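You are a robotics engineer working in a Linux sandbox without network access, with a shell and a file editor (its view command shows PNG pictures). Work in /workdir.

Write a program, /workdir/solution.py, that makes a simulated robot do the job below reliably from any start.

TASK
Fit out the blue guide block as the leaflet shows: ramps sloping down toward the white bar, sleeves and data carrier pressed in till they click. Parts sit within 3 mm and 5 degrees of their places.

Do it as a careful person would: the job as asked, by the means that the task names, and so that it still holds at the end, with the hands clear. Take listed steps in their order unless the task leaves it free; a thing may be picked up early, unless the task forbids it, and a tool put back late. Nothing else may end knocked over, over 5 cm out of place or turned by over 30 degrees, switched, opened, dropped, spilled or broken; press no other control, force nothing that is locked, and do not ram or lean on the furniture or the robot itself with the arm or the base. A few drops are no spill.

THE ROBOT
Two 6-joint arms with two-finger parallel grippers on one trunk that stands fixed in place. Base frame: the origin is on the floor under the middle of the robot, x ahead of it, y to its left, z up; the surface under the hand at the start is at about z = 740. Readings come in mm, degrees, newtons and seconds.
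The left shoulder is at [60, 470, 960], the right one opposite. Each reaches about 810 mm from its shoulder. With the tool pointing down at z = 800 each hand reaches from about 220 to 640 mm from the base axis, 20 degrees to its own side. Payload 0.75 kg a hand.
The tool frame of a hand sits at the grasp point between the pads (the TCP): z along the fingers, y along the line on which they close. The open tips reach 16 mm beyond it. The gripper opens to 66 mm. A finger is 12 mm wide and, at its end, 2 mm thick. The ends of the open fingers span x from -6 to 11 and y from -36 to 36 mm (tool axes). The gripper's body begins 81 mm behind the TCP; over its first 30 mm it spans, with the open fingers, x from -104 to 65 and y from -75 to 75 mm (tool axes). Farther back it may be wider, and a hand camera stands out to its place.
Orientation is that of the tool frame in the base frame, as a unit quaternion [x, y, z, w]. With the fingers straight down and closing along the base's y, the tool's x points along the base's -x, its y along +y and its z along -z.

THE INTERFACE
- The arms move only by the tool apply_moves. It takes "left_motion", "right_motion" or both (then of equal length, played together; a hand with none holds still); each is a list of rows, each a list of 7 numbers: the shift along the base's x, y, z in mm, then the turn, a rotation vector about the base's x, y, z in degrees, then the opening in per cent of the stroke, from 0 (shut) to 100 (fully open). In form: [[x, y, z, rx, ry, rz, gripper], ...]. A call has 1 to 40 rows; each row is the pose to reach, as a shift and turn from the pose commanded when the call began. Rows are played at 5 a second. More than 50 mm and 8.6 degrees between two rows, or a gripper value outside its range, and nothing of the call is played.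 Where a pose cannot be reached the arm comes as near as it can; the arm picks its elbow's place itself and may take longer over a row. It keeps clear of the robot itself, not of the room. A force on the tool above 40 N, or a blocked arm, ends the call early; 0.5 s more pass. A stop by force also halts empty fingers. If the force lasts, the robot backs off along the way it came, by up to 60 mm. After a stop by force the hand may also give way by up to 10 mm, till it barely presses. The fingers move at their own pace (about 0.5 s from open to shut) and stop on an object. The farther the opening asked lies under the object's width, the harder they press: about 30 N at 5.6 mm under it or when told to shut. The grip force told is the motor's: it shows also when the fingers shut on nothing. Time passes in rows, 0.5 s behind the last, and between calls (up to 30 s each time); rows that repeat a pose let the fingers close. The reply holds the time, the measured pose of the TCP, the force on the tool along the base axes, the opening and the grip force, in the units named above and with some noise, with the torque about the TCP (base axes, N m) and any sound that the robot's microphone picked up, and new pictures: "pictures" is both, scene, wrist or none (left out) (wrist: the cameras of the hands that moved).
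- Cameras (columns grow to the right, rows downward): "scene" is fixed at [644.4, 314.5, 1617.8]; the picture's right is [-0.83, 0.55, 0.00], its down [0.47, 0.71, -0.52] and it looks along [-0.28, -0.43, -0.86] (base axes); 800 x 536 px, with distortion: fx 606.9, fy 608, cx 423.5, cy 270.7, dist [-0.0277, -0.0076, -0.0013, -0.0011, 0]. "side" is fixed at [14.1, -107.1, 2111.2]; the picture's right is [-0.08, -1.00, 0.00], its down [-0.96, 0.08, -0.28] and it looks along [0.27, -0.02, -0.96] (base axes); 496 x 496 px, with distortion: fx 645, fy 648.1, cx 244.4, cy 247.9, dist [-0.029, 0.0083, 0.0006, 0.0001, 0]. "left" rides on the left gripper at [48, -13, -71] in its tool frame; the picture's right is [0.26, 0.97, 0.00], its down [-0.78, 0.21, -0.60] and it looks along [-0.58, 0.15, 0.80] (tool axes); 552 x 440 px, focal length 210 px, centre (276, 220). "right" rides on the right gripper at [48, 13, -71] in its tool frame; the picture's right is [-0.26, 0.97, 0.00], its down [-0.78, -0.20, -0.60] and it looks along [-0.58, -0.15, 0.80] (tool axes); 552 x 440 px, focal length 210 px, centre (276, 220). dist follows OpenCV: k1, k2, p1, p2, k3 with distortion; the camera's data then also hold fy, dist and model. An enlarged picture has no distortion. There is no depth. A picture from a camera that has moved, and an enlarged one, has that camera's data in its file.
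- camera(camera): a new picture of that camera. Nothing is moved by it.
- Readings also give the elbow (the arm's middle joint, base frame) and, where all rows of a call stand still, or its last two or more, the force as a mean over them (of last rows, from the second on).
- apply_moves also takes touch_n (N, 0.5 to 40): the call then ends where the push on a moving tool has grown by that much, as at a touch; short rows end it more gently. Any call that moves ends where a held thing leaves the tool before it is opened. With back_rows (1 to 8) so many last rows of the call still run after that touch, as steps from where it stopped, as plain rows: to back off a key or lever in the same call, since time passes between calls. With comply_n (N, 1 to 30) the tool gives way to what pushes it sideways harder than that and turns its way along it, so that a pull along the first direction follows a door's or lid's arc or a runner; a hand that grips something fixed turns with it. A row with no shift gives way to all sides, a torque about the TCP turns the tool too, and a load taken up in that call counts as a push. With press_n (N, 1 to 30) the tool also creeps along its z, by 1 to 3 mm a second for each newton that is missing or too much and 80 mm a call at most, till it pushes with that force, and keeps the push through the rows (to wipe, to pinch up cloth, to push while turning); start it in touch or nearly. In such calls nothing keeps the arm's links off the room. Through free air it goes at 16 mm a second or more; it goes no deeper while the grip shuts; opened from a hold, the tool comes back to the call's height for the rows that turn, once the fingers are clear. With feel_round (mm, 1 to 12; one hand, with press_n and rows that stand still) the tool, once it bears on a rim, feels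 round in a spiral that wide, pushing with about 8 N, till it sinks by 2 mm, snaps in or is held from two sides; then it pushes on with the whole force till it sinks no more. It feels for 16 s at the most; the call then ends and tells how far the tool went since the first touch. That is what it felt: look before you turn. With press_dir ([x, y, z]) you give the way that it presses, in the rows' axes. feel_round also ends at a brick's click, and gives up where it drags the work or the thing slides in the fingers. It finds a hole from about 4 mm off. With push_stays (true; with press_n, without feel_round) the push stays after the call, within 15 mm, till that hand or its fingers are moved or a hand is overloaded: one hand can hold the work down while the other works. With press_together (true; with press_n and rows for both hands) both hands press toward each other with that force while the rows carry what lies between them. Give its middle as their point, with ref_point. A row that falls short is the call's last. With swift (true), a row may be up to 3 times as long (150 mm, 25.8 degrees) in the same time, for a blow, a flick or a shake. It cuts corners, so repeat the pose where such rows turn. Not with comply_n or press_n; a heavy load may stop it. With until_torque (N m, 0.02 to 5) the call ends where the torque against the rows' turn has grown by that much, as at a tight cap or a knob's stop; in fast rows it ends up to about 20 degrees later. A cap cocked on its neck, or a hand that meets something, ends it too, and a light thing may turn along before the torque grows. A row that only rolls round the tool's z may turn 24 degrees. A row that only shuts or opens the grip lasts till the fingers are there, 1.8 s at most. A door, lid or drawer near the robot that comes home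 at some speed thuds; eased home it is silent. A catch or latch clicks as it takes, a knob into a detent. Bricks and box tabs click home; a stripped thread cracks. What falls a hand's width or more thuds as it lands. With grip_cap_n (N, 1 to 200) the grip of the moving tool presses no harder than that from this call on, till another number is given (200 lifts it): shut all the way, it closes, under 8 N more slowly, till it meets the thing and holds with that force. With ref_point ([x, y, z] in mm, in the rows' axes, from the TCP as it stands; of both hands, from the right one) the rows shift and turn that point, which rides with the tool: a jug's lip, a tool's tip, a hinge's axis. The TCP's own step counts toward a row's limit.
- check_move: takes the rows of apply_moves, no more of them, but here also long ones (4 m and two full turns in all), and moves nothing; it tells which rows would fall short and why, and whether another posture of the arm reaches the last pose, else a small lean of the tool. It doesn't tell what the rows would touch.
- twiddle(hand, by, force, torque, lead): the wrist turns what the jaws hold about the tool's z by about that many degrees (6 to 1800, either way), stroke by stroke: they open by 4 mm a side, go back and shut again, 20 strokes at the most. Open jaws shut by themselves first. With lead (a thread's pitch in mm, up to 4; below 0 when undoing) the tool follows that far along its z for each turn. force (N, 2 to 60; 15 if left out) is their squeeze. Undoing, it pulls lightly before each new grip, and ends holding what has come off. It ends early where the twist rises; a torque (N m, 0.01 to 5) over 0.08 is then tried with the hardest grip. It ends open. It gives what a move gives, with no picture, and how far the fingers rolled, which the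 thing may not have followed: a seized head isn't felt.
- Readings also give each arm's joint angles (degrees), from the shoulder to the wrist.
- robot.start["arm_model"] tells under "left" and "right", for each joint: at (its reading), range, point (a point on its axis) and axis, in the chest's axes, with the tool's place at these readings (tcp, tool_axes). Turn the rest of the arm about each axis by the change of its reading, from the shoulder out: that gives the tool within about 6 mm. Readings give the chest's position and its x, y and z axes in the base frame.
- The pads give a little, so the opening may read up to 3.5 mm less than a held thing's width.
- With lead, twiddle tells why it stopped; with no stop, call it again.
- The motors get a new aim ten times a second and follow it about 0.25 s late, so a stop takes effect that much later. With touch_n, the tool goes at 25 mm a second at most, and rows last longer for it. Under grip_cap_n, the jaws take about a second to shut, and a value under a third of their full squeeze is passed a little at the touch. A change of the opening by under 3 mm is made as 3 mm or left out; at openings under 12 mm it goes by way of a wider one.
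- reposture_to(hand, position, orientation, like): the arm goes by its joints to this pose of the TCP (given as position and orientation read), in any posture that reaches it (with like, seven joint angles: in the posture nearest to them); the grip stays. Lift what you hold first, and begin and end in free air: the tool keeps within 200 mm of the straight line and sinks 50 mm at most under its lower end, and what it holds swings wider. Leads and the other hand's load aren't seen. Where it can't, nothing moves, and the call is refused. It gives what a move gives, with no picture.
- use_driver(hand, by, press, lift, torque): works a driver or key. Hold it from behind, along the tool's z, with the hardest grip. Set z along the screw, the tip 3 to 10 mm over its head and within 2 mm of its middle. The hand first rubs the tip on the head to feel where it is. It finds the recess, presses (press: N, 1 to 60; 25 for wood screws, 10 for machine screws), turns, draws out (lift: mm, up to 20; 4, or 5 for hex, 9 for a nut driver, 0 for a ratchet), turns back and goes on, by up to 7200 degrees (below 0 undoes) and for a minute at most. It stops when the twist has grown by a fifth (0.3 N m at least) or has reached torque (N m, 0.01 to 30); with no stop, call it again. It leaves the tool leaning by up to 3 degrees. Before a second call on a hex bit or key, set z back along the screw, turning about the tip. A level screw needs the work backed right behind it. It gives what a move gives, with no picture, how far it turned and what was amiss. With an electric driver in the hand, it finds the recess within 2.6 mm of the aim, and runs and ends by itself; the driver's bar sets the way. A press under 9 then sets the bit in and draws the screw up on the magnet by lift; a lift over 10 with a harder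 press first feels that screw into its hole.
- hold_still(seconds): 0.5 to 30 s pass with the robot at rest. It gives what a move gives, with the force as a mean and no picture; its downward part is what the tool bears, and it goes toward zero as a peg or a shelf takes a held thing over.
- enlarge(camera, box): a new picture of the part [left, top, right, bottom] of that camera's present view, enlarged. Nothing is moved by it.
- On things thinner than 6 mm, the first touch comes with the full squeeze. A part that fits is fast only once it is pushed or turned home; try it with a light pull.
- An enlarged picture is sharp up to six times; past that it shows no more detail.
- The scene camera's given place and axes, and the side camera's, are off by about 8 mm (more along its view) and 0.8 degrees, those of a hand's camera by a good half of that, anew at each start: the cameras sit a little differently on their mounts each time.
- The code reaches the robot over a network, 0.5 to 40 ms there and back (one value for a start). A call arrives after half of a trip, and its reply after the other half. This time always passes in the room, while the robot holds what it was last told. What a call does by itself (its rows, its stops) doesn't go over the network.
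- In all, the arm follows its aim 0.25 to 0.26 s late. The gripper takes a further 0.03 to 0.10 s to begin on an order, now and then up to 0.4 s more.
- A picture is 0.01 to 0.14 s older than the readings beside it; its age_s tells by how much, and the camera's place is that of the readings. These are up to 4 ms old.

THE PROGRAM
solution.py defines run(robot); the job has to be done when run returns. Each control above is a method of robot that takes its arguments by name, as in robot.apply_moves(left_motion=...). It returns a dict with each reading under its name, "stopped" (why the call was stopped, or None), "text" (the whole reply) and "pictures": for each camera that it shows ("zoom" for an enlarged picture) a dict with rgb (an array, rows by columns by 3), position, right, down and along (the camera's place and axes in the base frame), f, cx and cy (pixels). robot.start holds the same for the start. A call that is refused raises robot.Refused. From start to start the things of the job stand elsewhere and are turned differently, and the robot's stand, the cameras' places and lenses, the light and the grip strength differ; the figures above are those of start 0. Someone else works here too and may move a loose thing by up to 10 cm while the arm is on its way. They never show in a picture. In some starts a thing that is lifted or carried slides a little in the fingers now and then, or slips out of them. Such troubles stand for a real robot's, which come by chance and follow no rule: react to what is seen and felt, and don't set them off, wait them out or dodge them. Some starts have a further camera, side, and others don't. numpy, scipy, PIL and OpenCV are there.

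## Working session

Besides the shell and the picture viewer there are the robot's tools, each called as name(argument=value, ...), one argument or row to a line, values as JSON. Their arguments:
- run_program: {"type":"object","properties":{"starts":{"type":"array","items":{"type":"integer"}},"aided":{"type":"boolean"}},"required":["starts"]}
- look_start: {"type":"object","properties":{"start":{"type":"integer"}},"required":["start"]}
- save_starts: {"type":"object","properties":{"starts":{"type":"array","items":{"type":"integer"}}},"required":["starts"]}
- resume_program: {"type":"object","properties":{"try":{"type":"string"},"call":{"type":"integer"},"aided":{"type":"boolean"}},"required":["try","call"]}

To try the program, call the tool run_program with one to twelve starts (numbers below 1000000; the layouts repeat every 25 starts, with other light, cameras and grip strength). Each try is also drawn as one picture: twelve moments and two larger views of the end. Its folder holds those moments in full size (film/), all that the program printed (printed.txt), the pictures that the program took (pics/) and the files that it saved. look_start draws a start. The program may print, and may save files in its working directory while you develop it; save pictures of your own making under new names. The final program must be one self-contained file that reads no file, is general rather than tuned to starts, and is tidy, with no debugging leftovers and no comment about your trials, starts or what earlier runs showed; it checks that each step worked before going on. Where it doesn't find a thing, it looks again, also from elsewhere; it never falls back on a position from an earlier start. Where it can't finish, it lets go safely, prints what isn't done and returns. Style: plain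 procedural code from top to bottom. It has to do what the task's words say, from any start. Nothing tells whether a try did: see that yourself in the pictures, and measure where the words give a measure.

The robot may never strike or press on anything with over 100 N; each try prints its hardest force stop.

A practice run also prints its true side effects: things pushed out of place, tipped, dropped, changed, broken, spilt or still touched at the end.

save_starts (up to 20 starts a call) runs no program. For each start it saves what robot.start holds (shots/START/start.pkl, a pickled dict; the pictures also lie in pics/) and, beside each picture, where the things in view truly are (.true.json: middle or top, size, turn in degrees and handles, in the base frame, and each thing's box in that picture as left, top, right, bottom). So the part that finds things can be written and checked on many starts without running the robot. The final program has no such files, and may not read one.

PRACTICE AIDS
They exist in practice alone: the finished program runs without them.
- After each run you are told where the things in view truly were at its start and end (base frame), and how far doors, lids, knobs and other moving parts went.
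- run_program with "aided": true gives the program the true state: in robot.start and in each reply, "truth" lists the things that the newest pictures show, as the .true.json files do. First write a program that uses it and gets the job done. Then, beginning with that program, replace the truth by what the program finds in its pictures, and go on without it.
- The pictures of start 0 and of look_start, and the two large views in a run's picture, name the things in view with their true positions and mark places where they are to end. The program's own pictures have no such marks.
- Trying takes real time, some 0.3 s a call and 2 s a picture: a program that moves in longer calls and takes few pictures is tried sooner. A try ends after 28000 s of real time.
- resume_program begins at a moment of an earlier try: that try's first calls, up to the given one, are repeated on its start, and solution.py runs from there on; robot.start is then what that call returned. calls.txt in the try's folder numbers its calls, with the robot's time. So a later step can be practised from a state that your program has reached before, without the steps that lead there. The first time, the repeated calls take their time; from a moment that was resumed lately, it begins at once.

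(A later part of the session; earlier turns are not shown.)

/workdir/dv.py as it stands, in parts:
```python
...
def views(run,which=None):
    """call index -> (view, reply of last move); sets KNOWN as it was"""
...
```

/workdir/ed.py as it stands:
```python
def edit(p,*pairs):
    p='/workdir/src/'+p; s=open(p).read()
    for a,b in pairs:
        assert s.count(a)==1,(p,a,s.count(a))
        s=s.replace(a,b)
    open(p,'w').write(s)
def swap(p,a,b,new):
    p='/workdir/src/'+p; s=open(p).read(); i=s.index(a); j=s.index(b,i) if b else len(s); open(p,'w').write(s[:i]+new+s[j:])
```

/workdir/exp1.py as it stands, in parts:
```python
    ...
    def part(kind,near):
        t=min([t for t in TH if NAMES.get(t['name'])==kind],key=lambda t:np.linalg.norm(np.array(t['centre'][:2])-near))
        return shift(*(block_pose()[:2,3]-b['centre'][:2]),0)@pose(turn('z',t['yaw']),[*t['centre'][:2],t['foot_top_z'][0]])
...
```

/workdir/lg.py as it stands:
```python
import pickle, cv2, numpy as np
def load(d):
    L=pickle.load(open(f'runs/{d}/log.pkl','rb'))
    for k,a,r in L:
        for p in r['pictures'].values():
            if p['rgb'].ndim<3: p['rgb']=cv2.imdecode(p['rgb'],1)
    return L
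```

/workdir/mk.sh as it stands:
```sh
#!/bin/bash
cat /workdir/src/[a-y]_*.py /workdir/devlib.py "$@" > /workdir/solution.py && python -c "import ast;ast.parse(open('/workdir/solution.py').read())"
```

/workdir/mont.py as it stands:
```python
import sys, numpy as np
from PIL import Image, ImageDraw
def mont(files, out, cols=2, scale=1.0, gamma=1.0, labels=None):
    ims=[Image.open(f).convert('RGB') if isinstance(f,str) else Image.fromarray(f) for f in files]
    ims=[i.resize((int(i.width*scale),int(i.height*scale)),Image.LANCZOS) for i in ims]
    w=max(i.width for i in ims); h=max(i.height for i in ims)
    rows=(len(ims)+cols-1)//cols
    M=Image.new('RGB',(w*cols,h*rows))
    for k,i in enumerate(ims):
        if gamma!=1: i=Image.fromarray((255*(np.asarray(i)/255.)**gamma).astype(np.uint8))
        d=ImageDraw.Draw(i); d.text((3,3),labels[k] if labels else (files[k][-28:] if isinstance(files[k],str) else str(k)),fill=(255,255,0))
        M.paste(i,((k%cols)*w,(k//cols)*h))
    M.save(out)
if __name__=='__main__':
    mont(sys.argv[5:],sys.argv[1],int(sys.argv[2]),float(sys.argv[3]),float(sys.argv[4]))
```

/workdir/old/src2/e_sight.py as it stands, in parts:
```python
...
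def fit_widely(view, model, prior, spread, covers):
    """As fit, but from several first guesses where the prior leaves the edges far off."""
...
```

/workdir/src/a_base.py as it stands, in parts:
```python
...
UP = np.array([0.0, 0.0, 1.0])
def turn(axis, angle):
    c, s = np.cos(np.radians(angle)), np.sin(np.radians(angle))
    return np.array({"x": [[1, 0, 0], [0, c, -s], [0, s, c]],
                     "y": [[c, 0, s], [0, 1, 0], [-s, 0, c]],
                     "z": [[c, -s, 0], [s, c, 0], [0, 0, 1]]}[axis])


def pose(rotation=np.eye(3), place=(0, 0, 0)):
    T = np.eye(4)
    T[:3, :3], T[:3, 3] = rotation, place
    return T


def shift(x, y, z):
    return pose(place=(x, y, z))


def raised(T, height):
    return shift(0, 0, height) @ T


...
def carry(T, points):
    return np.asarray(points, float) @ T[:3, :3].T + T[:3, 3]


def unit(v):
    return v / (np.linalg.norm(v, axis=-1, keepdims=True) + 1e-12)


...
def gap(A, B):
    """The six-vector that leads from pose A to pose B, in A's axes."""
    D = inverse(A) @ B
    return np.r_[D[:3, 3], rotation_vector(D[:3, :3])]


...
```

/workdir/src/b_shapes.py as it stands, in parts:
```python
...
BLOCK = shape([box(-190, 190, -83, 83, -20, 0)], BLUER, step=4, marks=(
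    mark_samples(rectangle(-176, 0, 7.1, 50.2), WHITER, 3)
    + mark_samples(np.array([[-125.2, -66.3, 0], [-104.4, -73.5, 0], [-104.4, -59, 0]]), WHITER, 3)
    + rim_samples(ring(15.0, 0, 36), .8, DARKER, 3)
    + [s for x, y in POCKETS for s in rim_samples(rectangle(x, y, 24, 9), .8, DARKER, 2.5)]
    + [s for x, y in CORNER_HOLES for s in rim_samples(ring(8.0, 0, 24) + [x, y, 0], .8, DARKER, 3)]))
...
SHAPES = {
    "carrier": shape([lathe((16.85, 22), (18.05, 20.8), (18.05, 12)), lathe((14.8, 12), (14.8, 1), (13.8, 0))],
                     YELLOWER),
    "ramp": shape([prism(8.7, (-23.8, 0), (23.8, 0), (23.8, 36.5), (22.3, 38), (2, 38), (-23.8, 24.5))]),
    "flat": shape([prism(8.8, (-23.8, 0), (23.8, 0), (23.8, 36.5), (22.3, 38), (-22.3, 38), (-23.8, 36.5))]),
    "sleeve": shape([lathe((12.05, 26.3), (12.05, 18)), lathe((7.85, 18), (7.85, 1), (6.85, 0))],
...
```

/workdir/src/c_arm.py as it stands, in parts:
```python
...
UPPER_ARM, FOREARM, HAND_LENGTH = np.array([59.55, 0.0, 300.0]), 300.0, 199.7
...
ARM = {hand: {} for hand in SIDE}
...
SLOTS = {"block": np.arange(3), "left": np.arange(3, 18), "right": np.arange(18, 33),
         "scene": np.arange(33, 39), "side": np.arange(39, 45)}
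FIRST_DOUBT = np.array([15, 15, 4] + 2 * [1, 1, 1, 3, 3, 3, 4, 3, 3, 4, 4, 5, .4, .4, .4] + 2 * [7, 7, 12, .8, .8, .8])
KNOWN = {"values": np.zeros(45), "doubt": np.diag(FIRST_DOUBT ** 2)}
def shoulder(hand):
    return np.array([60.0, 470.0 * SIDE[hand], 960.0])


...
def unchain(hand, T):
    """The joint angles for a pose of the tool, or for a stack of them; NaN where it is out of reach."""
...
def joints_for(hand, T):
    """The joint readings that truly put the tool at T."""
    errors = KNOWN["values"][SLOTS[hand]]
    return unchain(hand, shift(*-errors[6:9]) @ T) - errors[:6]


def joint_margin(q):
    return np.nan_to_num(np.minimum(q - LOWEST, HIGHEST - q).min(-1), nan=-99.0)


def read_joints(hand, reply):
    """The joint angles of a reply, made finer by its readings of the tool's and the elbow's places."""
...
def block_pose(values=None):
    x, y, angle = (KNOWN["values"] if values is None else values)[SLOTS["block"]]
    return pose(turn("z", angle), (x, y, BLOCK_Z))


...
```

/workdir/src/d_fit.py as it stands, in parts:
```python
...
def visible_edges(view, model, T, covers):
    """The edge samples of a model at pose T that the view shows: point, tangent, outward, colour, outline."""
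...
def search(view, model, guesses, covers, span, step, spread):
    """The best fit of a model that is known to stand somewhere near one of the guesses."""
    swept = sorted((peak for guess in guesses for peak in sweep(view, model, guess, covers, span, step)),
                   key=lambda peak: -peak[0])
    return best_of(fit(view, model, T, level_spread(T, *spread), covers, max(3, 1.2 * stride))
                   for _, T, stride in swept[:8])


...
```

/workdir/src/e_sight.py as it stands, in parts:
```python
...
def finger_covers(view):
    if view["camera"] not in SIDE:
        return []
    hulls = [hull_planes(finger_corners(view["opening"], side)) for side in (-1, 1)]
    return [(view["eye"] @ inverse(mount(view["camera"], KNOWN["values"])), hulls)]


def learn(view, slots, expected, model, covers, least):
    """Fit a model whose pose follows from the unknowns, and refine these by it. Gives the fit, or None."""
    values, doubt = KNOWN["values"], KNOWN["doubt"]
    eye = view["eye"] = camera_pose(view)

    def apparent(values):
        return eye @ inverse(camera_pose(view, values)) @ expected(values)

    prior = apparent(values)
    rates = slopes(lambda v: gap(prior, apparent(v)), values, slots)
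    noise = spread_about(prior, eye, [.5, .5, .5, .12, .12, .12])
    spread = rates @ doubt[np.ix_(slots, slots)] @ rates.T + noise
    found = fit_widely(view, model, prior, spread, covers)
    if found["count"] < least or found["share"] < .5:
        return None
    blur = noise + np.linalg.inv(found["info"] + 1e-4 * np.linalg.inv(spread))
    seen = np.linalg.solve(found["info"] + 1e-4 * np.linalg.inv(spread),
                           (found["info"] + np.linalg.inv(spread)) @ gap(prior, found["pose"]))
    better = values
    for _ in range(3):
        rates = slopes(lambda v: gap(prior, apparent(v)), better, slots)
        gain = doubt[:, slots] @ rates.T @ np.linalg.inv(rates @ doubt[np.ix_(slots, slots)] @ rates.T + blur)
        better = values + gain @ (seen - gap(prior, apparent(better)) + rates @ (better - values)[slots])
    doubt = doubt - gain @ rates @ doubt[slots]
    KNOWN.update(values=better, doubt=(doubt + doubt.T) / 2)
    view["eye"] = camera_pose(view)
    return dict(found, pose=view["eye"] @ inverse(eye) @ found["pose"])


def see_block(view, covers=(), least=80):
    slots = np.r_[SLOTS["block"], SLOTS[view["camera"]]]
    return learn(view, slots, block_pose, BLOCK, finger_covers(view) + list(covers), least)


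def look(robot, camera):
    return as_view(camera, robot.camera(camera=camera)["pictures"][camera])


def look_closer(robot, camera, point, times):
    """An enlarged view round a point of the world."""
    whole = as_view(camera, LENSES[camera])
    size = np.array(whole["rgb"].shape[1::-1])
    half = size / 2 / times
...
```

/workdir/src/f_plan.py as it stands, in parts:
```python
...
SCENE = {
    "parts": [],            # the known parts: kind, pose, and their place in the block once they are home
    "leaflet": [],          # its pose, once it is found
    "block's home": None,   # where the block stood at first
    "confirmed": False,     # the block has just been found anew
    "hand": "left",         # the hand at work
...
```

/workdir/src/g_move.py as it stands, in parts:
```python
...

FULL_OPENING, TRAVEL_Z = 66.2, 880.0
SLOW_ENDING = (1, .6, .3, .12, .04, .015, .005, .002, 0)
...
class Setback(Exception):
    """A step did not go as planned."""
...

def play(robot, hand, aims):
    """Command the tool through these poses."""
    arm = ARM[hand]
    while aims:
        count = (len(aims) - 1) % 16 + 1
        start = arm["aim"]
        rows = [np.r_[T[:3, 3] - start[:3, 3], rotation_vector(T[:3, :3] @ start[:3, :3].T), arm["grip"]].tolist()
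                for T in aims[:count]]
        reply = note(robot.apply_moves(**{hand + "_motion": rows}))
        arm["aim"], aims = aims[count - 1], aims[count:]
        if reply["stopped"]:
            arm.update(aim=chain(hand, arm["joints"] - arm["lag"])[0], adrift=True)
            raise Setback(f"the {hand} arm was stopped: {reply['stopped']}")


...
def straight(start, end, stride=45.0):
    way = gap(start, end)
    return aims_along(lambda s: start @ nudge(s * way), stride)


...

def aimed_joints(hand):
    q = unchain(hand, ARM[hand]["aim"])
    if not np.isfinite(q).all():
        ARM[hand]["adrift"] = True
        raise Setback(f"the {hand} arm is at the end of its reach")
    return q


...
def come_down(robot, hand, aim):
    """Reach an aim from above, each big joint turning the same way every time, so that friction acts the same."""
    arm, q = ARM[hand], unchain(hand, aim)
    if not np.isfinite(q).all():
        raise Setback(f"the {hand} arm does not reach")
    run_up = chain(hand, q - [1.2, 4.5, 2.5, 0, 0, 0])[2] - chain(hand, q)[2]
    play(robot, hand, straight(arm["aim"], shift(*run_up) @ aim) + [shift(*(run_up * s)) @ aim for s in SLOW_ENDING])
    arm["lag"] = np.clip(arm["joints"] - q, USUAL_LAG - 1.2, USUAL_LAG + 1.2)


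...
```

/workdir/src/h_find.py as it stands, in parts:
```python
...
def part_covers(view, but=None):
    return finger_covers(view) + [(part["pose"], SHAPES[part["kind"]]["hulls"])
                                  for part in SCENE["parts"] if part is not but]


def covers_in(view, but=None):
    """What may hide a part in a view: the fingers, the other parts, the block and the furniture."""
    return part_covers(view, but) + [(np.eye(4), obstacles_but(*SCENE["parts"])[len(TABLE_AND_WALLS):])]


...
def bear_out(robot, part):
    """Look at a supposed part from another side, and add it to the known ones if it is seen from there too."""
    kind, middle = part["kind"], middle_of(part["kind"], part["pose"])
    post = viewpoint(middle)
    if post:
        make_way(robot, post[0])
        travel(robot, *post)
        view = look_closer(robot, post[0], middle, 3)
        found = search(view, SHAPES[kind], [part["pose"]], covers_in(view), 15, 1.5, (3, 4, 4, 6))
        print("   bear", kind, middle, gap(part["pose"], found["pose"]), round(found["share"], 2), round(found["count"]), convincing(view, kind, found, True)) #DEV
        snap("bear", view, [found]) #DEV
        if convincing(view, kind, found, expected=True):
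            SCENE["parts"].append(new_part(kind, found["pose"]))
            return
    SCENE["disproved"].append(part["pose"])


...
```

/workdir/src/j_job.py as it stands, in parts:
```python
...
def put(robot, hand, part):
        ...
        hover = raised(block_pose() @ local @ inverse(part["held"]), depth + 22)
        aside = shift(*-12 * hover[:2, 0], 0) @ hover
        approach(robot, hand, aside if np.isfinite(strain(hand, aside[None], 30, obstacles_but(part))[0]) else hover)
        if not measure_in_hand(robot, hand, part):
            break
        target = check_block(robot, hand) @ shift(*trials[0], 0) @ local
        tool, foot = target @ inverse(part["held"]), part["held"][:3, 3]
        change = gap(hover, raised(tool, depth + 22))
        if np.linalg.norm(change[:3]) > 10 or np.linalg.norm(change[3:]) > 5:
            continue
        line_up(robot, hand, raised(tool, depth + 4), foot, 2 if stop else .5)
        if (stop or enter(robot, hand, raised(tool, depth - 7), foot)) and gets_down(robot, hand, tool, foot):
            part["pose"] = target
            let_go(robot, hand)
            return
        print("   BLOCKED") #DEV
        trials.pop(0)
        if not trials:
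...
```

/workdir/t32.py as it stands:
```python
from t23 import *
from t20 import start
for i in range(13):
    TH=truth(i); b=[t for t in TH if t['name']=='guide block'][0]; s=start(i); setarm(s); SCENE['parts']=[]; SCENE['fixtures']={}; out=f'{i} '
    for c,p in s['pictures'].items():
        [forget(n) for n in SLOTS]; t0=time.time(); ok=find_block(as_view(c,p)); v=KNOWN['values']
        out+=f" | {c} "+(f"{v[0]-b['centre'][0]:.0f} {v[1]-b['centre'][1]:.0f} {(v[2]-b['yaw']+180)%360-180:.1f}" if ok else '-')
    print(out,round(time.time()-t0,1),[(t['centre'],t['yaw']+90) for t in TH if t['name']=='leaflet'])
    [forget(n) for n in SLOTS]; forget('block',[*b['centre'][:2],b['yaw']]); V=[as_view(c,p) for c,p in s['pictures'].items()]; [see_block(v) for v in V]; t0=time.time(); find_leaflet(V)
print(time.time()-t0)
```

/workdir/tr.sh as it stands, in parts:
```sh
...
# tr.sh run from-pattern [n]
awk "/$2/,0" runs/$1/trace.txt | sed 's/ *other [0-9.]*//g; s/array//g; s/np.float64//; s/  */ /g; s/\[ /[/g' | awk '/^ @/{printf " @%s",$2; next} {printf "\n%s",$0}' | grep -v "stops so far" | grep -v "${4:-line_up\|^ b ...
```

```bash
cd /workdir && export OMP_NUM_THREADS=1 && python - <<'E'
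from ed import *
edit('h_find.py',('''        found = search(view, SHAPES[kind], [part["pose"]], covers_in(view), 15, 1.5, (3, 4, 4, 6))
''','''        guesses = [pose(turn("z", angle), middle + rise * UP) @ shift(*-middle) @ part["pose"]
                   for angle in (0, -10, 10) for rise in (0, -5, 5)]
        found = search(view, SHAPES[kind], guesses, covers_in(view), 18, 1.5, (3, 4, 4, 6))
'''))
edit('e_sight.py',('''def see_block(view, covers=(), least=80):
    slots = np.r_[SLOTS["block"], SLOTS[view["camera"]]]
    return learn(view, slots, block_pose, BLOCK, finger_covers(view) + list(covers), least)
''','''def see_block(view, covers=(), least=80):
    """Learn from the block in a view; if it is not where it should be, try again with less trust in what is known."""
    slots, doubt = np.r_[SLOTS["block"], SLOTS[view["camera"]]], KNOWN["doubt"]
    covers = finger_covers(view) + list(covers)
    found = learn(view, slots, covers, least, .5)
    if not found:
        KNOWN["doubt"] = doubt + np.diag(np.isin(np.arange(len(doubt)), slots) * (.25 * FIRST_DOUBT) ** 2)
        found = learn(view, slots, covers, max(least, 80), .62)
        if found: print("   WIDER", view["camera"], round(found["share"], 2), round(found["count"])) #DEV
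    if not found:
        KNOWN["doubt"] = doubt
    return found
'''),('''def learn(view, slots, expected, model, covers, least):
    """Fit a model whose pose follows from the unknowns, and refine these by it. Gives the fit, or None."""
''','''def learn(view, slots, covers, least_count, least_share):
    """Fit the block, whose pose in a view follows from the unknowns, and refine these by it. Gives the fit, or None."""
'''),('@ expected(values)','@ block_pose(values)'),('fit_widely(view, model, prior','fit_widely(view, BLOCK, prior'),
('found["count"] < least or found["share"] < .5','found["count"] < least_count or found["share"] < least_share'))
E
cat > t67.py <<'E'
from dv import *
import sys
for run in sys.argv[1:]:
    L,V=views(run); out=[]
    for i,v in V.items():
        if L[i][0]!='camera' or i<40: continue
        KNOWN.update({k:x.copy() for k,x in v['known'].items()}); SCENE.update(v['scene']); B=block_pose(); sl=np.r_[SLOTS['block'],SLOTS[v['camera']]]
        if len(visible_edges(v,BLOCK,B,part_covers(v))[0])<24: continue
        if learn(v,sl,part_covers(v),18,.5): continue
        f=see_block(v,part_covers(v),18); out.append((i,v['camera'][:2])+((gap(B,block_pose())[[0,1,5]].round(1).tolist(),) if f else ()))
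    print(run,out)
E
python t67.py 023_start17 021_start17 | grep -v WIDER;  python t32.py 2>&1 | tail -8 | cut -c1-200
```

```text
023_start17 [(97, 'ri', [-1.5, -5.6, -0.7]), (121, 'ri', [-4.2, -1.2, -0.8]), (186, 'ri', [0.9, -0.7, -0.0]), (505, 'ri', [0.1, 1.7, -0.2]), (514, 'ri', [1.7, -0.4, -0.2]), (522, 'ri', [1.8, -0.4, -0.2]), (530, 'ri', [1.1, -0.0, -0.2]), (537, 'ri', [0.9, 0.2, -0.2]), (545, 'ri', [1.0, 0.3, -0.1]), (552, 'ri', [0.9, 0.3, -0.2]), (599, 'ri', [-2.9, 1.6, -0.2])]
021_start17 []
           ~~~~~~~~~~~^^^^^^^^^^^
  File "/workdir/src/h_find.py", line 9, in part_covers
    return finger_covers(view) + [(part["pose"], SHAPES[part["kind"]]["hulls"])
           ~~~~~~~~~~~~~^^^^^^
  File "/workdir/src/e_sight.py", line 35, in finger_covers
    if view["camera"] not in SIDE:
       ~~~~^^^^^^^^^^
TypeError: list indices must be integers or slices, not str
```

```bash
cd /workdir && ./mk.sh && rm -rf runs/02*/pics runs/019*/pics runs/018*/pics runs/017*/pics
```

```text
(no output)
```

run_program(
  starts=[19,20,21,22,23,24],
)

```text
start 19: the program ran to its end; ended at 712 s after 413 calls; force stops 0; side effects: none; picture: runs/024_start19/film.png
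truly, at the start (base frame, mm): guide block middle [461.0, -122.0, 782.0], turned -91.0 degrees; ramp shoe middle [338.0, 159.0, 759.0], turned 104.0 degrees; ramp shoe middle [498.0, 113.0, 759.0], turned -41.0 degrees; flat shoe middle [669.0, 203.0, 759.0], turned 56.0 degrees; flat shoe middle [431.0, 147.0, 759.0], turned 91.0 degrees; bolt sleeve middle [388.0, -401.0, 753.0], turned -53.0 degrees; bolt sleeve middle [329.0, -477.0, 753.0], turned -43.0 degrees; bolt sleeve middle [281.0, -261.0, 753.0], turned -147.0 degrees; bolt sleeve middle [589.0, -269.0, 753.0], turned -108.0 degrees; data carrier middle [608.0, -414.0, 751.0], turned 148.0 degrees; leaflet middle [776.0, -94.0, 873.0], turned -93.0 degrees
truly, at the end (base frame, mm): guide block middle [461.0, -122.0, 782.0], turned -91.0 degrees; ramp shoe middle [495.0, -45.0, 824.0], turned -91.0 degrees; ramp shoe middle [431.0, -43.0, 824.0], turned -92.0 degrees; flat shoe middle [491.0, -201.0, 824.0], turned 89.0 degrees; flat shoe middle [427.0, -199.0, 824.0], turned -91.0 degrees; bolt sleeve middle [389.0, -280.0, 821.0], turned -34.0 degrees; bolt sleeve middle [533.0, 37.0, 821.0], turned -50.0 degrees; bolt sleeve middle [397.0, 40.0, 821.0], turned -29.0 degrees; bolt sleeve middle [525.0, -283.0, 821.0], turned -112.0 degrees; data carrier middle [461.0, -122.0, 824.0], turned 178.0 degrees; blue hose plug middle [285.0, 605.0, 747.0], turned 90.0 degrees; green hose plug middle [330.0, 605.0, 747.0], turned 90.0 degrees; red hose plug middle [375.0, 605.0, 747.0], turned 90.0 degrees; yellow hose plug middle [420.0, 605.0, 747.0], turned 90.0 degrees
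The guide block is fitted out.; wiggles 4 blocked 0 calls 414 pics 96 cpu 50

start 20: the program ran to its end; ended at 746 s after 453 calls; force stops 0; side effects: none; picture: runs/024_start20/film.png
truly, at the start (base frame, mm): guide block middle [474.0, -73.0, 782.0], turned -87.0 degrees; ramp shoe middle [697.0, 200.0, 759.0], turned -85.0 degrees; ramp shoe middle [531.0, 245.0, 759.0], turned -81.0 degrees; flat shoe middle [466.0, 216.0, 759.0], turned 2.0 degrees; flat shoe middle [612.0, 199.0, 759.0], turned 42.0 degrees; bolt sleeve middle [600.0, -191.0, 753.0], turned -21.0 degrees; bolt sleeve middle [298.0, -317.0, 753.0], turned 89.0 degrees; bolt sleeve middle [304.0, -265.0, 753.0], turned 45.0 degrees; bolt sleeve middle [623.0, -372.0, 753.0], turned 12.0 degrees; data carrier middle [475.0, -482.0, 751.0], turned 79.0 degrees; leaflet middle [771.0, -112.0, 873.0], turned -98.0 degrees
truly, at the end (base frame, mm): guide block middle [473.0, -73.0, 782.0], turned -88.0 degrees; ramp shoe middle [502.0, 6.0, 824.0], turned -87.0 degrees; ramp shoe middle [438.0, 3.0, 824.0], turned -88.0 degrees; flat shoe middle [444.0, -153.0, 824.0], turned 93.0 degrees; flat shoe middle [508.0, -150.0, 824.0], turned 92.0 degrees; bolt sleeve middle [548.0, -230.0, 821.0], turned -15.0 degrees; bolt sleeve middle [398.0, 84.0, 821.0], turned -158.0 degrees; bolt sleeve middle [534.0, 89.0, 821.0], turned 61.0 degrees; bolt sleeve middle [412.0, -236.0, 821.0], turned 143.0 degrees; data carrier middle [473.0, -73.0, 824.0], turned 134.0 degrees; green hose plug middle [330.0, 655.0, 747.0], turned 90.0 degrees; red hose plug middle [375.0, 655.0, 747.0], turned 90.0 degrees; yellow hose plug middle [420.0, 655.0, 747.0], turned 90.0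 degrees
the carrier is not where it was; The guide block is fitted out.; wiggles 4 blocked 0 calls 454 pics 117 cpu 78

start 21: the program ran to its end; ended at 649 s after 403 calls; force stops 0; side effects: none; picture: runs/024_start21/film.png
truly, at the start (base frame, mm): guide block middle [425.0, -72.0, 782.0], turned -87.0 degrees; ramp shoe middle [289.0, 326.0, 759.0], turned 127.0 degrees; ramp shoe middle [454.0, 234.0, 759.0], turned -106.0 degrees; flat shoe middle [613.0, 242.0, 759.0], turned 96.0 degrees; flat shoe middle [579.0, 176.0, 759.0], turned 51.0 degrees; bolt sleeve middle [555.0, -238.0, 753.0], turned -93.0 degrees; bolt sleeve middle [295.0, -414.0, 753.0], turned -44.0 degrees; bolt sleeve middle [626.0, -472.0, 753.0], turned -97.0 degrees; bolt sleeve middle [664.0, -427.0, 753.0], turned -14.0 degrees; data carrier middle [595.0, -374.0, 751.0], turned 137.0 degrees
truly, at the end (base frame, mm): guide block middle [425.0, -72.0, 782.0], turned -87.0 degrees; ramp shoe middle [389.0, 4.0, 824.0], turned -87.0 degrees; ramp shoe middle [453.0, 8.0, 824.0], turned -86.0 degrees; flat shoe middle [398.0, -152.0, 824.0], turned 94.0 degrees; flat shoe middle [462.0, -148.0, 824.0], turned 94.0 degrees; bolt sleeve middle [367.0, -236.0, 821.0], turned -78.0 degrees; bolt sleeve middle [348.0, 84.0, 821.0], turned 79.0 degrees; bolt sleeve middle [483.0, 92.0, 821.0], turned -32.0 degrees; bolt sleeve middle [503.0, -228.0, 821.0], turned 19.0 degrees; data carrier middle [425.0, -72.0, 824.0], turned 173.0 degrees; blue hose plug middle [285.0, 655.0, 747.0], turned 90.0 degrees; green hose plug middle [330.0, 655.0, 747.0], turned 90.0 degrees; red hose plug middle [375.0, 655.0, 747.0], turned 90.0 degrees; yellow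 hose plug middle [420.0, 655.0, 747.0], turned 90.0 degrees
The guide block is fitted out.; wiggles 2 blocked 0 calls 404 pics 100 cpu 53

start 22: the program ran to its end; ended at 682 s after 411 calls; force stops 0; side effects: none; picture: runs/024_start22/film.png
truly, at the start (base frame, mm): guide block middle [460.0, -50.0, 782.0], turned -79.0 degrees; ramp shoe middle [490.0, 281.0, 759.0], turned -51.0 degrees; ramp shoe middle [523.0, 210.0, 759.0], turned -116.0 degrees; flat shoe middle [434.0, 197.0, 759.0], turned 152.0 degrees; flat shoe middle [615.0, 297.0, 759.0], turned -110.0 degrees; bolt sleeve middle [387.0, -384.0, 753.0], turned 137.0 degrees; bolt sleeve middle [521.0, -472.0, 753.0], turned -9.0 degrees; bolt sleeve middle [601.0, -444.0, 753.0], turned 56.0 degrees; bolt sleeve middle [469.0, -400.0, 761.0], turned -23.0 degrees; data carrier middle [317.0, -335.0, 751.0], turned 33.0 degrees
truly, at the end (base frame, mm): guide block middle [460.0, -50.0, 782.0], turned -79.0 degrees; ramp shoe middle [477.0, 33.0, 824.0], turned -79.0 degrees; ramp shoe middle [414.0, 22.0, 824.0], turned -79.0 degrees; flat shoe middle [443.0, -132.0, 824.0], turned 100.0 degrees; flat shoe middle [506.0, -120.0, 824.0], turned 101.0 degrees; bolt sleeve middle [364.0, 95.0, 821.0], turned 77.0 degrees; bolt sleeve middle [497.0, 120.0, 821.0], turned 62.0 degrees; bolt sleeve middle [556.0, -194.0, 821.0], turned 97.0 degrees; bolt sleeve middle [422.0, -219.0, 821.0], turned 7.0 degrees; data carrier middle [460.0, -50.0, 824.0], turned 53.0 degrees; red hose plug middle [375.0, 655.0, 747.0], turned 90.0 degrees; yellow hose plug middle [420.0, 655.0, 747.0], turned 90.0 degrees
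The guide block is fitted out.; wiggles 6 blocked 0 calls 412 pics 103 cpu 66

start 23: the program ran to its end; ended at 721 s after 444 calls; force stops 1, the hardest at 40 N; side effects: none; picture: runs/024_start23/film.png
truly, at the start (base frame, mm): guide block middle [417.0, -83.0, 782.0], turned -93.0 degrees; ramp shoe middle [279.0, 210.0, 759.0], turned 50.0 degrees; ramp shoe middle [411.0, 171.0, 759.0], turned -80.0 degrees; flat shoe middle [629.0, 376.0, 759.0], turned -108.0 degrees; flat shoe middle [451.0, 235.0, 759.0], turned -10.0 degrees; bolt sleeve middle [668.0, -243.0, 753.0], turned 111.0 degrees; bolt sleeve middle [479.0, -396.0, 761.0], turned -93.0 degrees; bolt sleeve middle [305.0, -384.0, 753.0], turned -66.0 degrees; bolt sleeve middle [595.0, -245.0, 753.0], turned -92.0 degrees; data carrier middle [665.0, -448.0, 751.0], turned -53.0 degrees; leaflet middle [749.0, 63.0, 873.0], turned -73.0 degrees
truly, at the end (base frame, mm): guide block middle [411.0, -84.0, 782.0], turned -91.0 degrees; ramp shoe middle [445.0, -6.0, 824.0], turned -91.0 degrees; ramp shoe middle [380.0, -5.0, 824.0], turned -92.0 degrees; flat shoe middle [441.0, -163.0, 824.0], turned 89.0 degrees; flat shoe middle [377.0, -161.0, 824.0], turned 88.0 degrees; bolt sleeve middle [475.0, -245.0, 821.0], turned -162.0 degrees; bolt sleeve middle [339.0, -242.0, 821.0], turned -77.0 degrees; bolt sleeve middle [347.0, 78.0, 821.0], turned 32.0 degrees; bolt sleeve middle [483.0, 74.0, 821.0], turned -64.0 degrees; data carrier middle [411.0, -84.0, 824.0], turned -4.0 degrees; blue hose plug middle [285.0, 655.0, 747.0], turned 90.0 degrees; green hose plug middle [330.0, 655.0, 747.0], turned 90.0 degrees; red hose plug middle [375.0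, 655.0, 747.0], turned 90.0 degrees; yellow hose plug middle [420.0, 655.0, 747.0], turned 90.0 degrees
the left arm does not reach; the left arm was stopped: stopped in row 10 (left hand): the force on the tool passed its ; The guide block is fitted out.; wiggles 3 blocked 0 calls 445 pics 114 cpu 66

start 24: the program ran to its end; ended at 600 s after 370 calls; force stops 0; side effects: none; picture: runs/024_start24/film.png
truly, at the start (base frame, mm): guide block middle [368.0, -100.0, 782.0], turned -95.0 degrees; ramp shoe middle [618.0, 241.0, 759.0], turned 21.0 degrees; ramp shoe middle [462.0, 156.0, 759.0], turned -49.0 degrees; flat shoe middle [629.0, 141.0, 759.0], turned -134.0 degrees; flat shoe middle [518.0, 236.0, 759.0], turned 169.0 degrees; bolt sleeve middle [223.0, -271.0, 753.0], turned -61.0 degrees; bolt sleeve middle [533.0, -238.0, 753.0], turned -82.0 degrees; bolt sleeve middle [439.0, -556.0, 753.0], turned -179.0 degrees; bolt sleeve middle [298.0, -473.0, 753.0], turned 44.0 degrees; data carrier middle [558.0, -403.0, 751.0], turned 73.0 degrees
truly, at the end (base frame, mm): guide block middle [368.0, -100.0, 782.0], turned -95.0 degrees; ramp shoe middle [407.0, -26.0, 824.0], turned -95.0 degrees; ramp shoe middle [343.0, -20.0, 824.0], turned -95.0 degrees; flat shoe middle [393.0, -181.0, 824.0], turned 85.0 degrees; flat shoe middle [329.0, -175.0, 824.0], turned 85.0 degrees; bolt sleeve middle [422.0, -266.0, 821.0], turned -18.0 degrees; bolt sleeve middle [286.0, -254.0, 821.0], turned -56.0 degrees; bolt sleeve middle [314.0, 65.0, 821.0], turned -103.0 degrees; bolt sleeve middle [449.0, 53.0, 821.0], turned -179.0 degrees; data carrier middle [368.0, -100.0, 824.0], turned 118.0 degrees; green hose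 plug middle [280.0, 605.0, 747.0], turned 90.0 degrees; red hose plug middle [325.0, 605.0, 747.0], turned 90.0 degrees; blue hose plug middle [235.0, 605.0, 747.0], turned 90.0 degrees; yellow hose plug middle [370.0, 605.0, 747.0], turned 90.0 degrees
The guide block is fitted out.; wiggles 2 blocked 0 calls 371 pics 100 cpu 71
```

```bash
cd /workdir; grep -B9 -A3 "Setback" runs/024_start23/trace.txt | sed 's/  */ /g; s/\[ /[/g; s/array//g; s/np.float64//' | grep -v "^ @" | cut -c1-150 | head -44; grep -c WIDER runs/024*/trace.txt | tr '\n' ' '
```

```text
 line_up 0 [0.35 -0.62 0.82] 0.29
 sink -22.1 [-0.81 -0.49 -0.32] [0.6 -3.5 5. ]
 width 16.3
 put 0 [-78. 32. -13.]
 measure ramp [1.96 0.04 -2.88 0.04 -4.2 0.38] 0.89 99 [0.18 -0.06] True
 block 158 (([0.15, 0.32, -0.02]), ([0.14, 0.11, 0.54, 0.04, -0.07, 0. ]), 0.93, 149)
 line_up 0 [0.08 -0.24 3.67] 0.3
 line_up 1 [0.81 -1.86 4.5 ] 0.75
Setback: the left arm does not reach
 # 134 apply_moves None ['left hand out of reach, approached as far as the arm can: row 2 (row 2: the arm is stretched; short by 15.0 mm and 0.0 degre
 put 1 [-132. -32. 0.]
 # 135 apply_moves None ['left hand out of reach, approached as far as the arm can: row 1 (row 1: the arm is stretched; short by 6.0 mm and 0.0 degree
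 measure ramp [-0.15 0.07 0.45 0.01 0.4 -0.05] 0.89 75 [0.18 -0.05] True
 block 242 (([-0.59, 0.22, -0.04]), ([-0.15, 0.16, 0.16, 0.06, 0.03, 0.01]), 0.97, 230)
 # 140 apply_moves stopped in row 10 (left hand): the force on the tool passed its limit at 40 N (the readings are from after the stop); the commanded
Setback: the left arm was stopped: stopped in row 10 (left hand): the force on the tool passed its limit at 40 N (the readings are from after the stop
 put 1 [-132. -32. 0.]
 measure ramp [-0.47 -0.48 0.74 -0.86 0.15 -0.6 ] 0.91 103 [0.16 -0.05] True
runs/024_start19/trace.txt:0 runs/024_start20/trace.txt:0 runs/024_start21/trace.txt:0 runs/024_start22/trace.txt:0 runs/024_start23/trace.txt:1 runs/024_start24/trace.txt:0 
```

View /workdir/runs/024_start23/film.png

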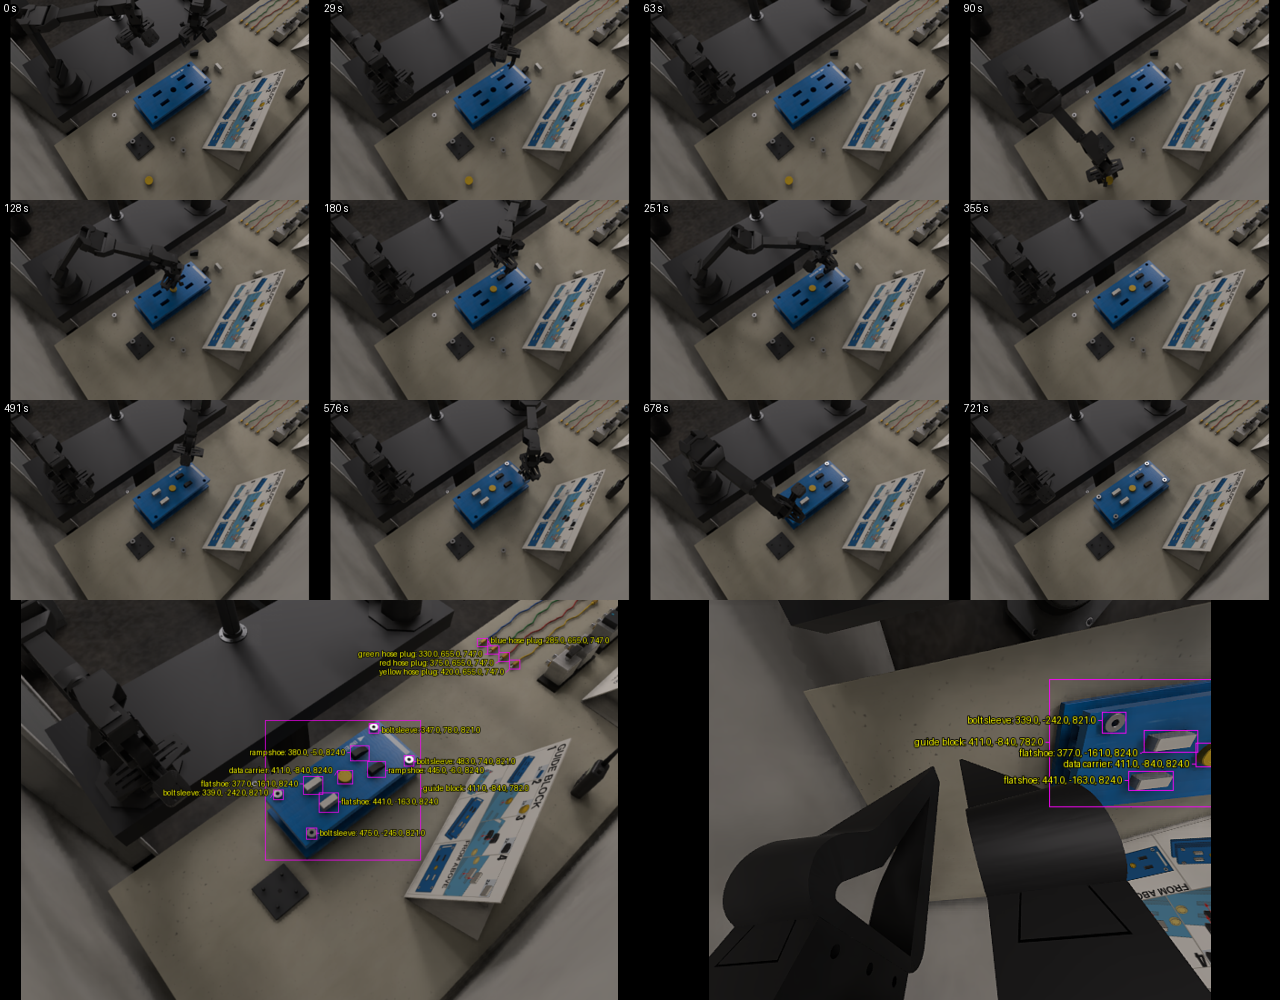

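```bash
cd /workdir && export OMP_NUM_THREADS=1 && python - <<'E'
from dv import *
L=load('024_start23')
for i in range(126,143):
    k,kw,r=L[i]
    if 'left_position' in r and k!='camera': print(i,k[:5],read_joints('left',r).round(1),np.round(r['left_position']),np.round(r['left_ft_force']),len(kw.get('left_motion',[])),np.round(kw.get('left_motion',[[0]*3])[-1][:3]))
print([k for k in L[134][2] if not k.startswith(('left','right'))]); print([l for l in L[134][2]['text'].split('\n') if 'reach' in l])
E
grep -m3 -A1 "take left" runs/024_start23/trace.txt | grep take | cut -c1-150; grep -l "out of reach" runs/0{17,18,19,21,23,24}*/trace.txt | xargs grep -c "out of reach"
```

```text
126 apply [-56.1  18.3  90.9  11.2  71.5 -68.7] [332. 132. 932.] [-8. 12. -3.] 6 [ 50. -82.   8.]
127 apply [-48.5  55.4  31.3  -8.   82.4  47.6] [449. -11. 904.] [-16.  18.  -2.] 16 [ 117. -141.  -23.]
128 apply [-48.4  57.2  33.5  -8.2  78.2  48.7] [453. -15. 875.] [ 4. -5.  5.] 10 [  2.  -3. -33.]
131 apply [-49.4  64.6  21.   -5.5  85.8  47.3] [453. -18. 862.] [-1.  1.  2.] 11 [  0.  -3. -10.]
132 apply [-49.4  64.8  20.7  -5.5  86.3  47.2] [452. -16. 861.] [  9. -13.   6.] 11 [ 0. -0.  4.]
133 hold_ [-49.4  64.7  20.9  -5.6  86.   47.3] [452. -17. 860.] [ 10. -11.   4.] 0 [0 0 0]
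134 apply [-49.4  65.9  14.6  -5.6  90.6  47.1] [452. -17. 881.] [-7.  8.  1.] 3 [-13.  16.  66.]
135 apply [-49.4  66.1  13.7  -5.6  91.9  46.9] [450. -15. 884.] [-4.  4. -1.] 3 [-0.  0.  0.]
136 apply [-51.   44.8  58.9  -4.9  68.7  47.1] [408.  16. 862.] [ 18. -19.  -2.] 2 [-47.  28. -12.]
137 apply [-51.1  43.2  62.4  -5.5  64.   48.1] [407.  12. 861.] [-3.  5. 11.] 10 [  0.  -1. -33.]
140 apply [-50.5  39.2  69.9  -6.3  60.9  50.4] [398.  31. 861.] [ 3. -5.  3.] 10 [ -9.  21. -23.]
141 hold_ [-50.4  39.1  70.   -6.3  60.9  50.4] [398.  31. 861.] [ 3. -4.  2.] 0 [0 0 0]
142 apply [-50.5  37.4  63.4  -5.8  71.1  48.8] [397.  32. 910.] [-0. -0. -8.] 4 [ 0.  1. 68.]
['stopped', 'text', 'clock', 'chest position', 'chest axes', 'pictures', 'known']
['left hand out of reach, approached as far as the arm can: row 2 (row 2: the arm is stretched; short by 15.0 mm and 0.0 degrees)']
   take left 0.2 0.0 [406.82 171.13 739.97] tilt 1 cam -0.0 17.0 (0, 0) [ -41.83   36.85   92.48    2.11   50.05 -138.16]
   take left 2.2 1.1 [273.55 211.1  738.66] tilt 15 cam -0.26 17.0 (0, 0) [ -59.45   23.75  120.62   23.3    41.96 -121.26]
   take left 3.6 0.2 [449.07 237.09 736.32] tilt 15 cam 0.26 17.0 (0, 0) [-30.19  45.28  77.81  -1.71  70.05 -15.84]
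runs/019_start29/trace.txt:2
runs/019_start34/trace.txt:1
runs/024_start23/trace.txt:2
```

```bash
cd /workdir && grep -B3 -A2 "out of reach" runs/019_start29/trace.txt runs/019_start34/trace.txt -h | sed 's/  */ /g' | cut -c1-210 | head -16; cat runs/0{17,18,19,21,23,24}*/trace.txt | grep "^   #" | sed -E 's/^   # [0-9]+ //; s/[-0-9.]+/N/g' | cut -c1-110 | sort | uniq -c | sort -rn | head -12
```

```text
 line_up 0 [-0.01 -0.59 -0.07] 0.17
 sink -16.6 [ 0.41 -0.5 0.3 ] [4.2 2.8 5. ]
 width 34.3
 # 54 apply_moves None ['right hand out of reach, approached as far as the arm can: row 7 (row 7: joint 6 at its end (1 is at the shoulder); short by 2.0 mm and 6.0 degrees)']
Setback: DROP carrier [ 542. -109. 941.] 55
 # 55 apply_moves None ['heard: thud']
 # 57 apply_moves None ['right hand out of reach, approached as far as the arm can: row 7 (row 7: the arm is stretched; short by 3.0 mm and 7.0 degrees)']
Setback: injected
 found right carrier [ 558.3 -159.83 756.12] [-0.96 -0.03 0.29] -82 0.86 77
--
 line_up 1 [ 0.61 0.07 -0.74] 0.74
 sink -16.6 [3.29 0.19 3.62] [-10.4 -5.8 4.5]
 width 34.6
 # 79 apply_moves None ['right hand out of reach, approached as far as the arm can: row 2 (row 2: the arm is stretched; short by 12.0 mm and 0.0 degrees)']
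Setback: DROP carrier [615. -90. 960.] 81
 # 81 apply_moves None ['heard: thud']
     92 apply_moves None ['heard: snap']
     15 apply_moves None ['heard: thud']
      2 apply_moves None ['right hand out of reach, approached as far as the arm can: row N (row N: the arm is stretch
      2 apply_moves None ['left hand out of reach, approached as far as the arm can: row N (row N: the arm is stretche
      1 apply_moves stopped in row N (right hand): the held thing left the tool; the commanded pose is now the measure
      1 apply_moves stopped in row N (right hand): the force on the tool passed its limit at N N (the readings are fro
      1 apply_moves stopped in row N (left hand): the held thing left the tool; the commanded pose is now the measured
      1 apply_moves stopped in row N (left hand): the force on the tool passed its limit at N N (the readings are from
      1 apply_moves None ['right hand out of reach, approached as far as the arm can: row N (row N: joint N at its end
```

```bash
cd /workdir && python - <<'E'
from ed import *
edit('g_move.py',('''def play(robot, hand, aims):
    """Command the tool through these poses."""
    arm = ARM[hand]
''','''def unstretched(hand, aim):
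    """An aim, drawn in toward the shoulder where the arm would be all but straight."""
    wrist = carry(aim, -HAND_LENGTH * UP) - shoulder(hand)
    return shift(*unit(wrist) * min(0, FULL_REACH - np.linalg.norm(wrist))) @ aim


def play(robot, hand, aims):
    """Command the tool through these poses."""
    arm, aims = ARM[hand], [unstretched(hand, T) for T in aims]
'''),('''        if reply["stopped"]:
''','''        if reply["stopped"] or "out of reach" in reply["text"]:
'''),('''f"the {hand} arm was stopped: {reply['stopped']}"''','''f"the {hand} arm did not get there: {reply['stopped'] or 'out of reach'}"'''),
('''def aimed_joints(hand):
    q = unchain(hand, ARM[hand]["aim"])
    if not np.isfinite(q).all():
        ARM[hand]["adrift"] = True
        raise Setback(f"the {hand} arm is at the end of its reach")
    return q
''','''def aimed_joints(hand):
    return unchain(hand, ARM[hand]["aim"])
'''),('''    arm, q = ARM[hand], unchain(hand, aim)
    if not np.isfinite(q).all():
        raise Setback(f"the {hand} arm does not reach")
''','''    arm, q = ARM[hand], unchain(hand, unstretched(hand, aim))
'''),('FULL_OPENING, TRAVEL_Z = 66.2, 880.0','FULL_OPENING, FULL_REACH, TRAVEL_Z = 66.2, 604.5, 880.0'))
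edit('j_job.py',('''        if np.linalg.norm(change[:3]) > 10 or np.linalg.norm(change[3:]) > 5:
            continue''','''        if (np.linalg.norm(change[:3]) > 10 or np.linalg.norm(change[3:]) > 5
                or joint_margin(joints_for(hand, raised(tool, depth + 22))) < 0):
            continue'''))
E
./mk.sh; grep -n "def lift" -A9 src/g_move.py | tail -5
```

```text
109-        freed = raised(start, min(lacking, 30))
110-        play(robot, hand, straight(start, freed, 15) + straight(freed, aloft(hand, raised(here, lacking + 12))))
111-
112-
113-def travel(robot, hand, tool):
```

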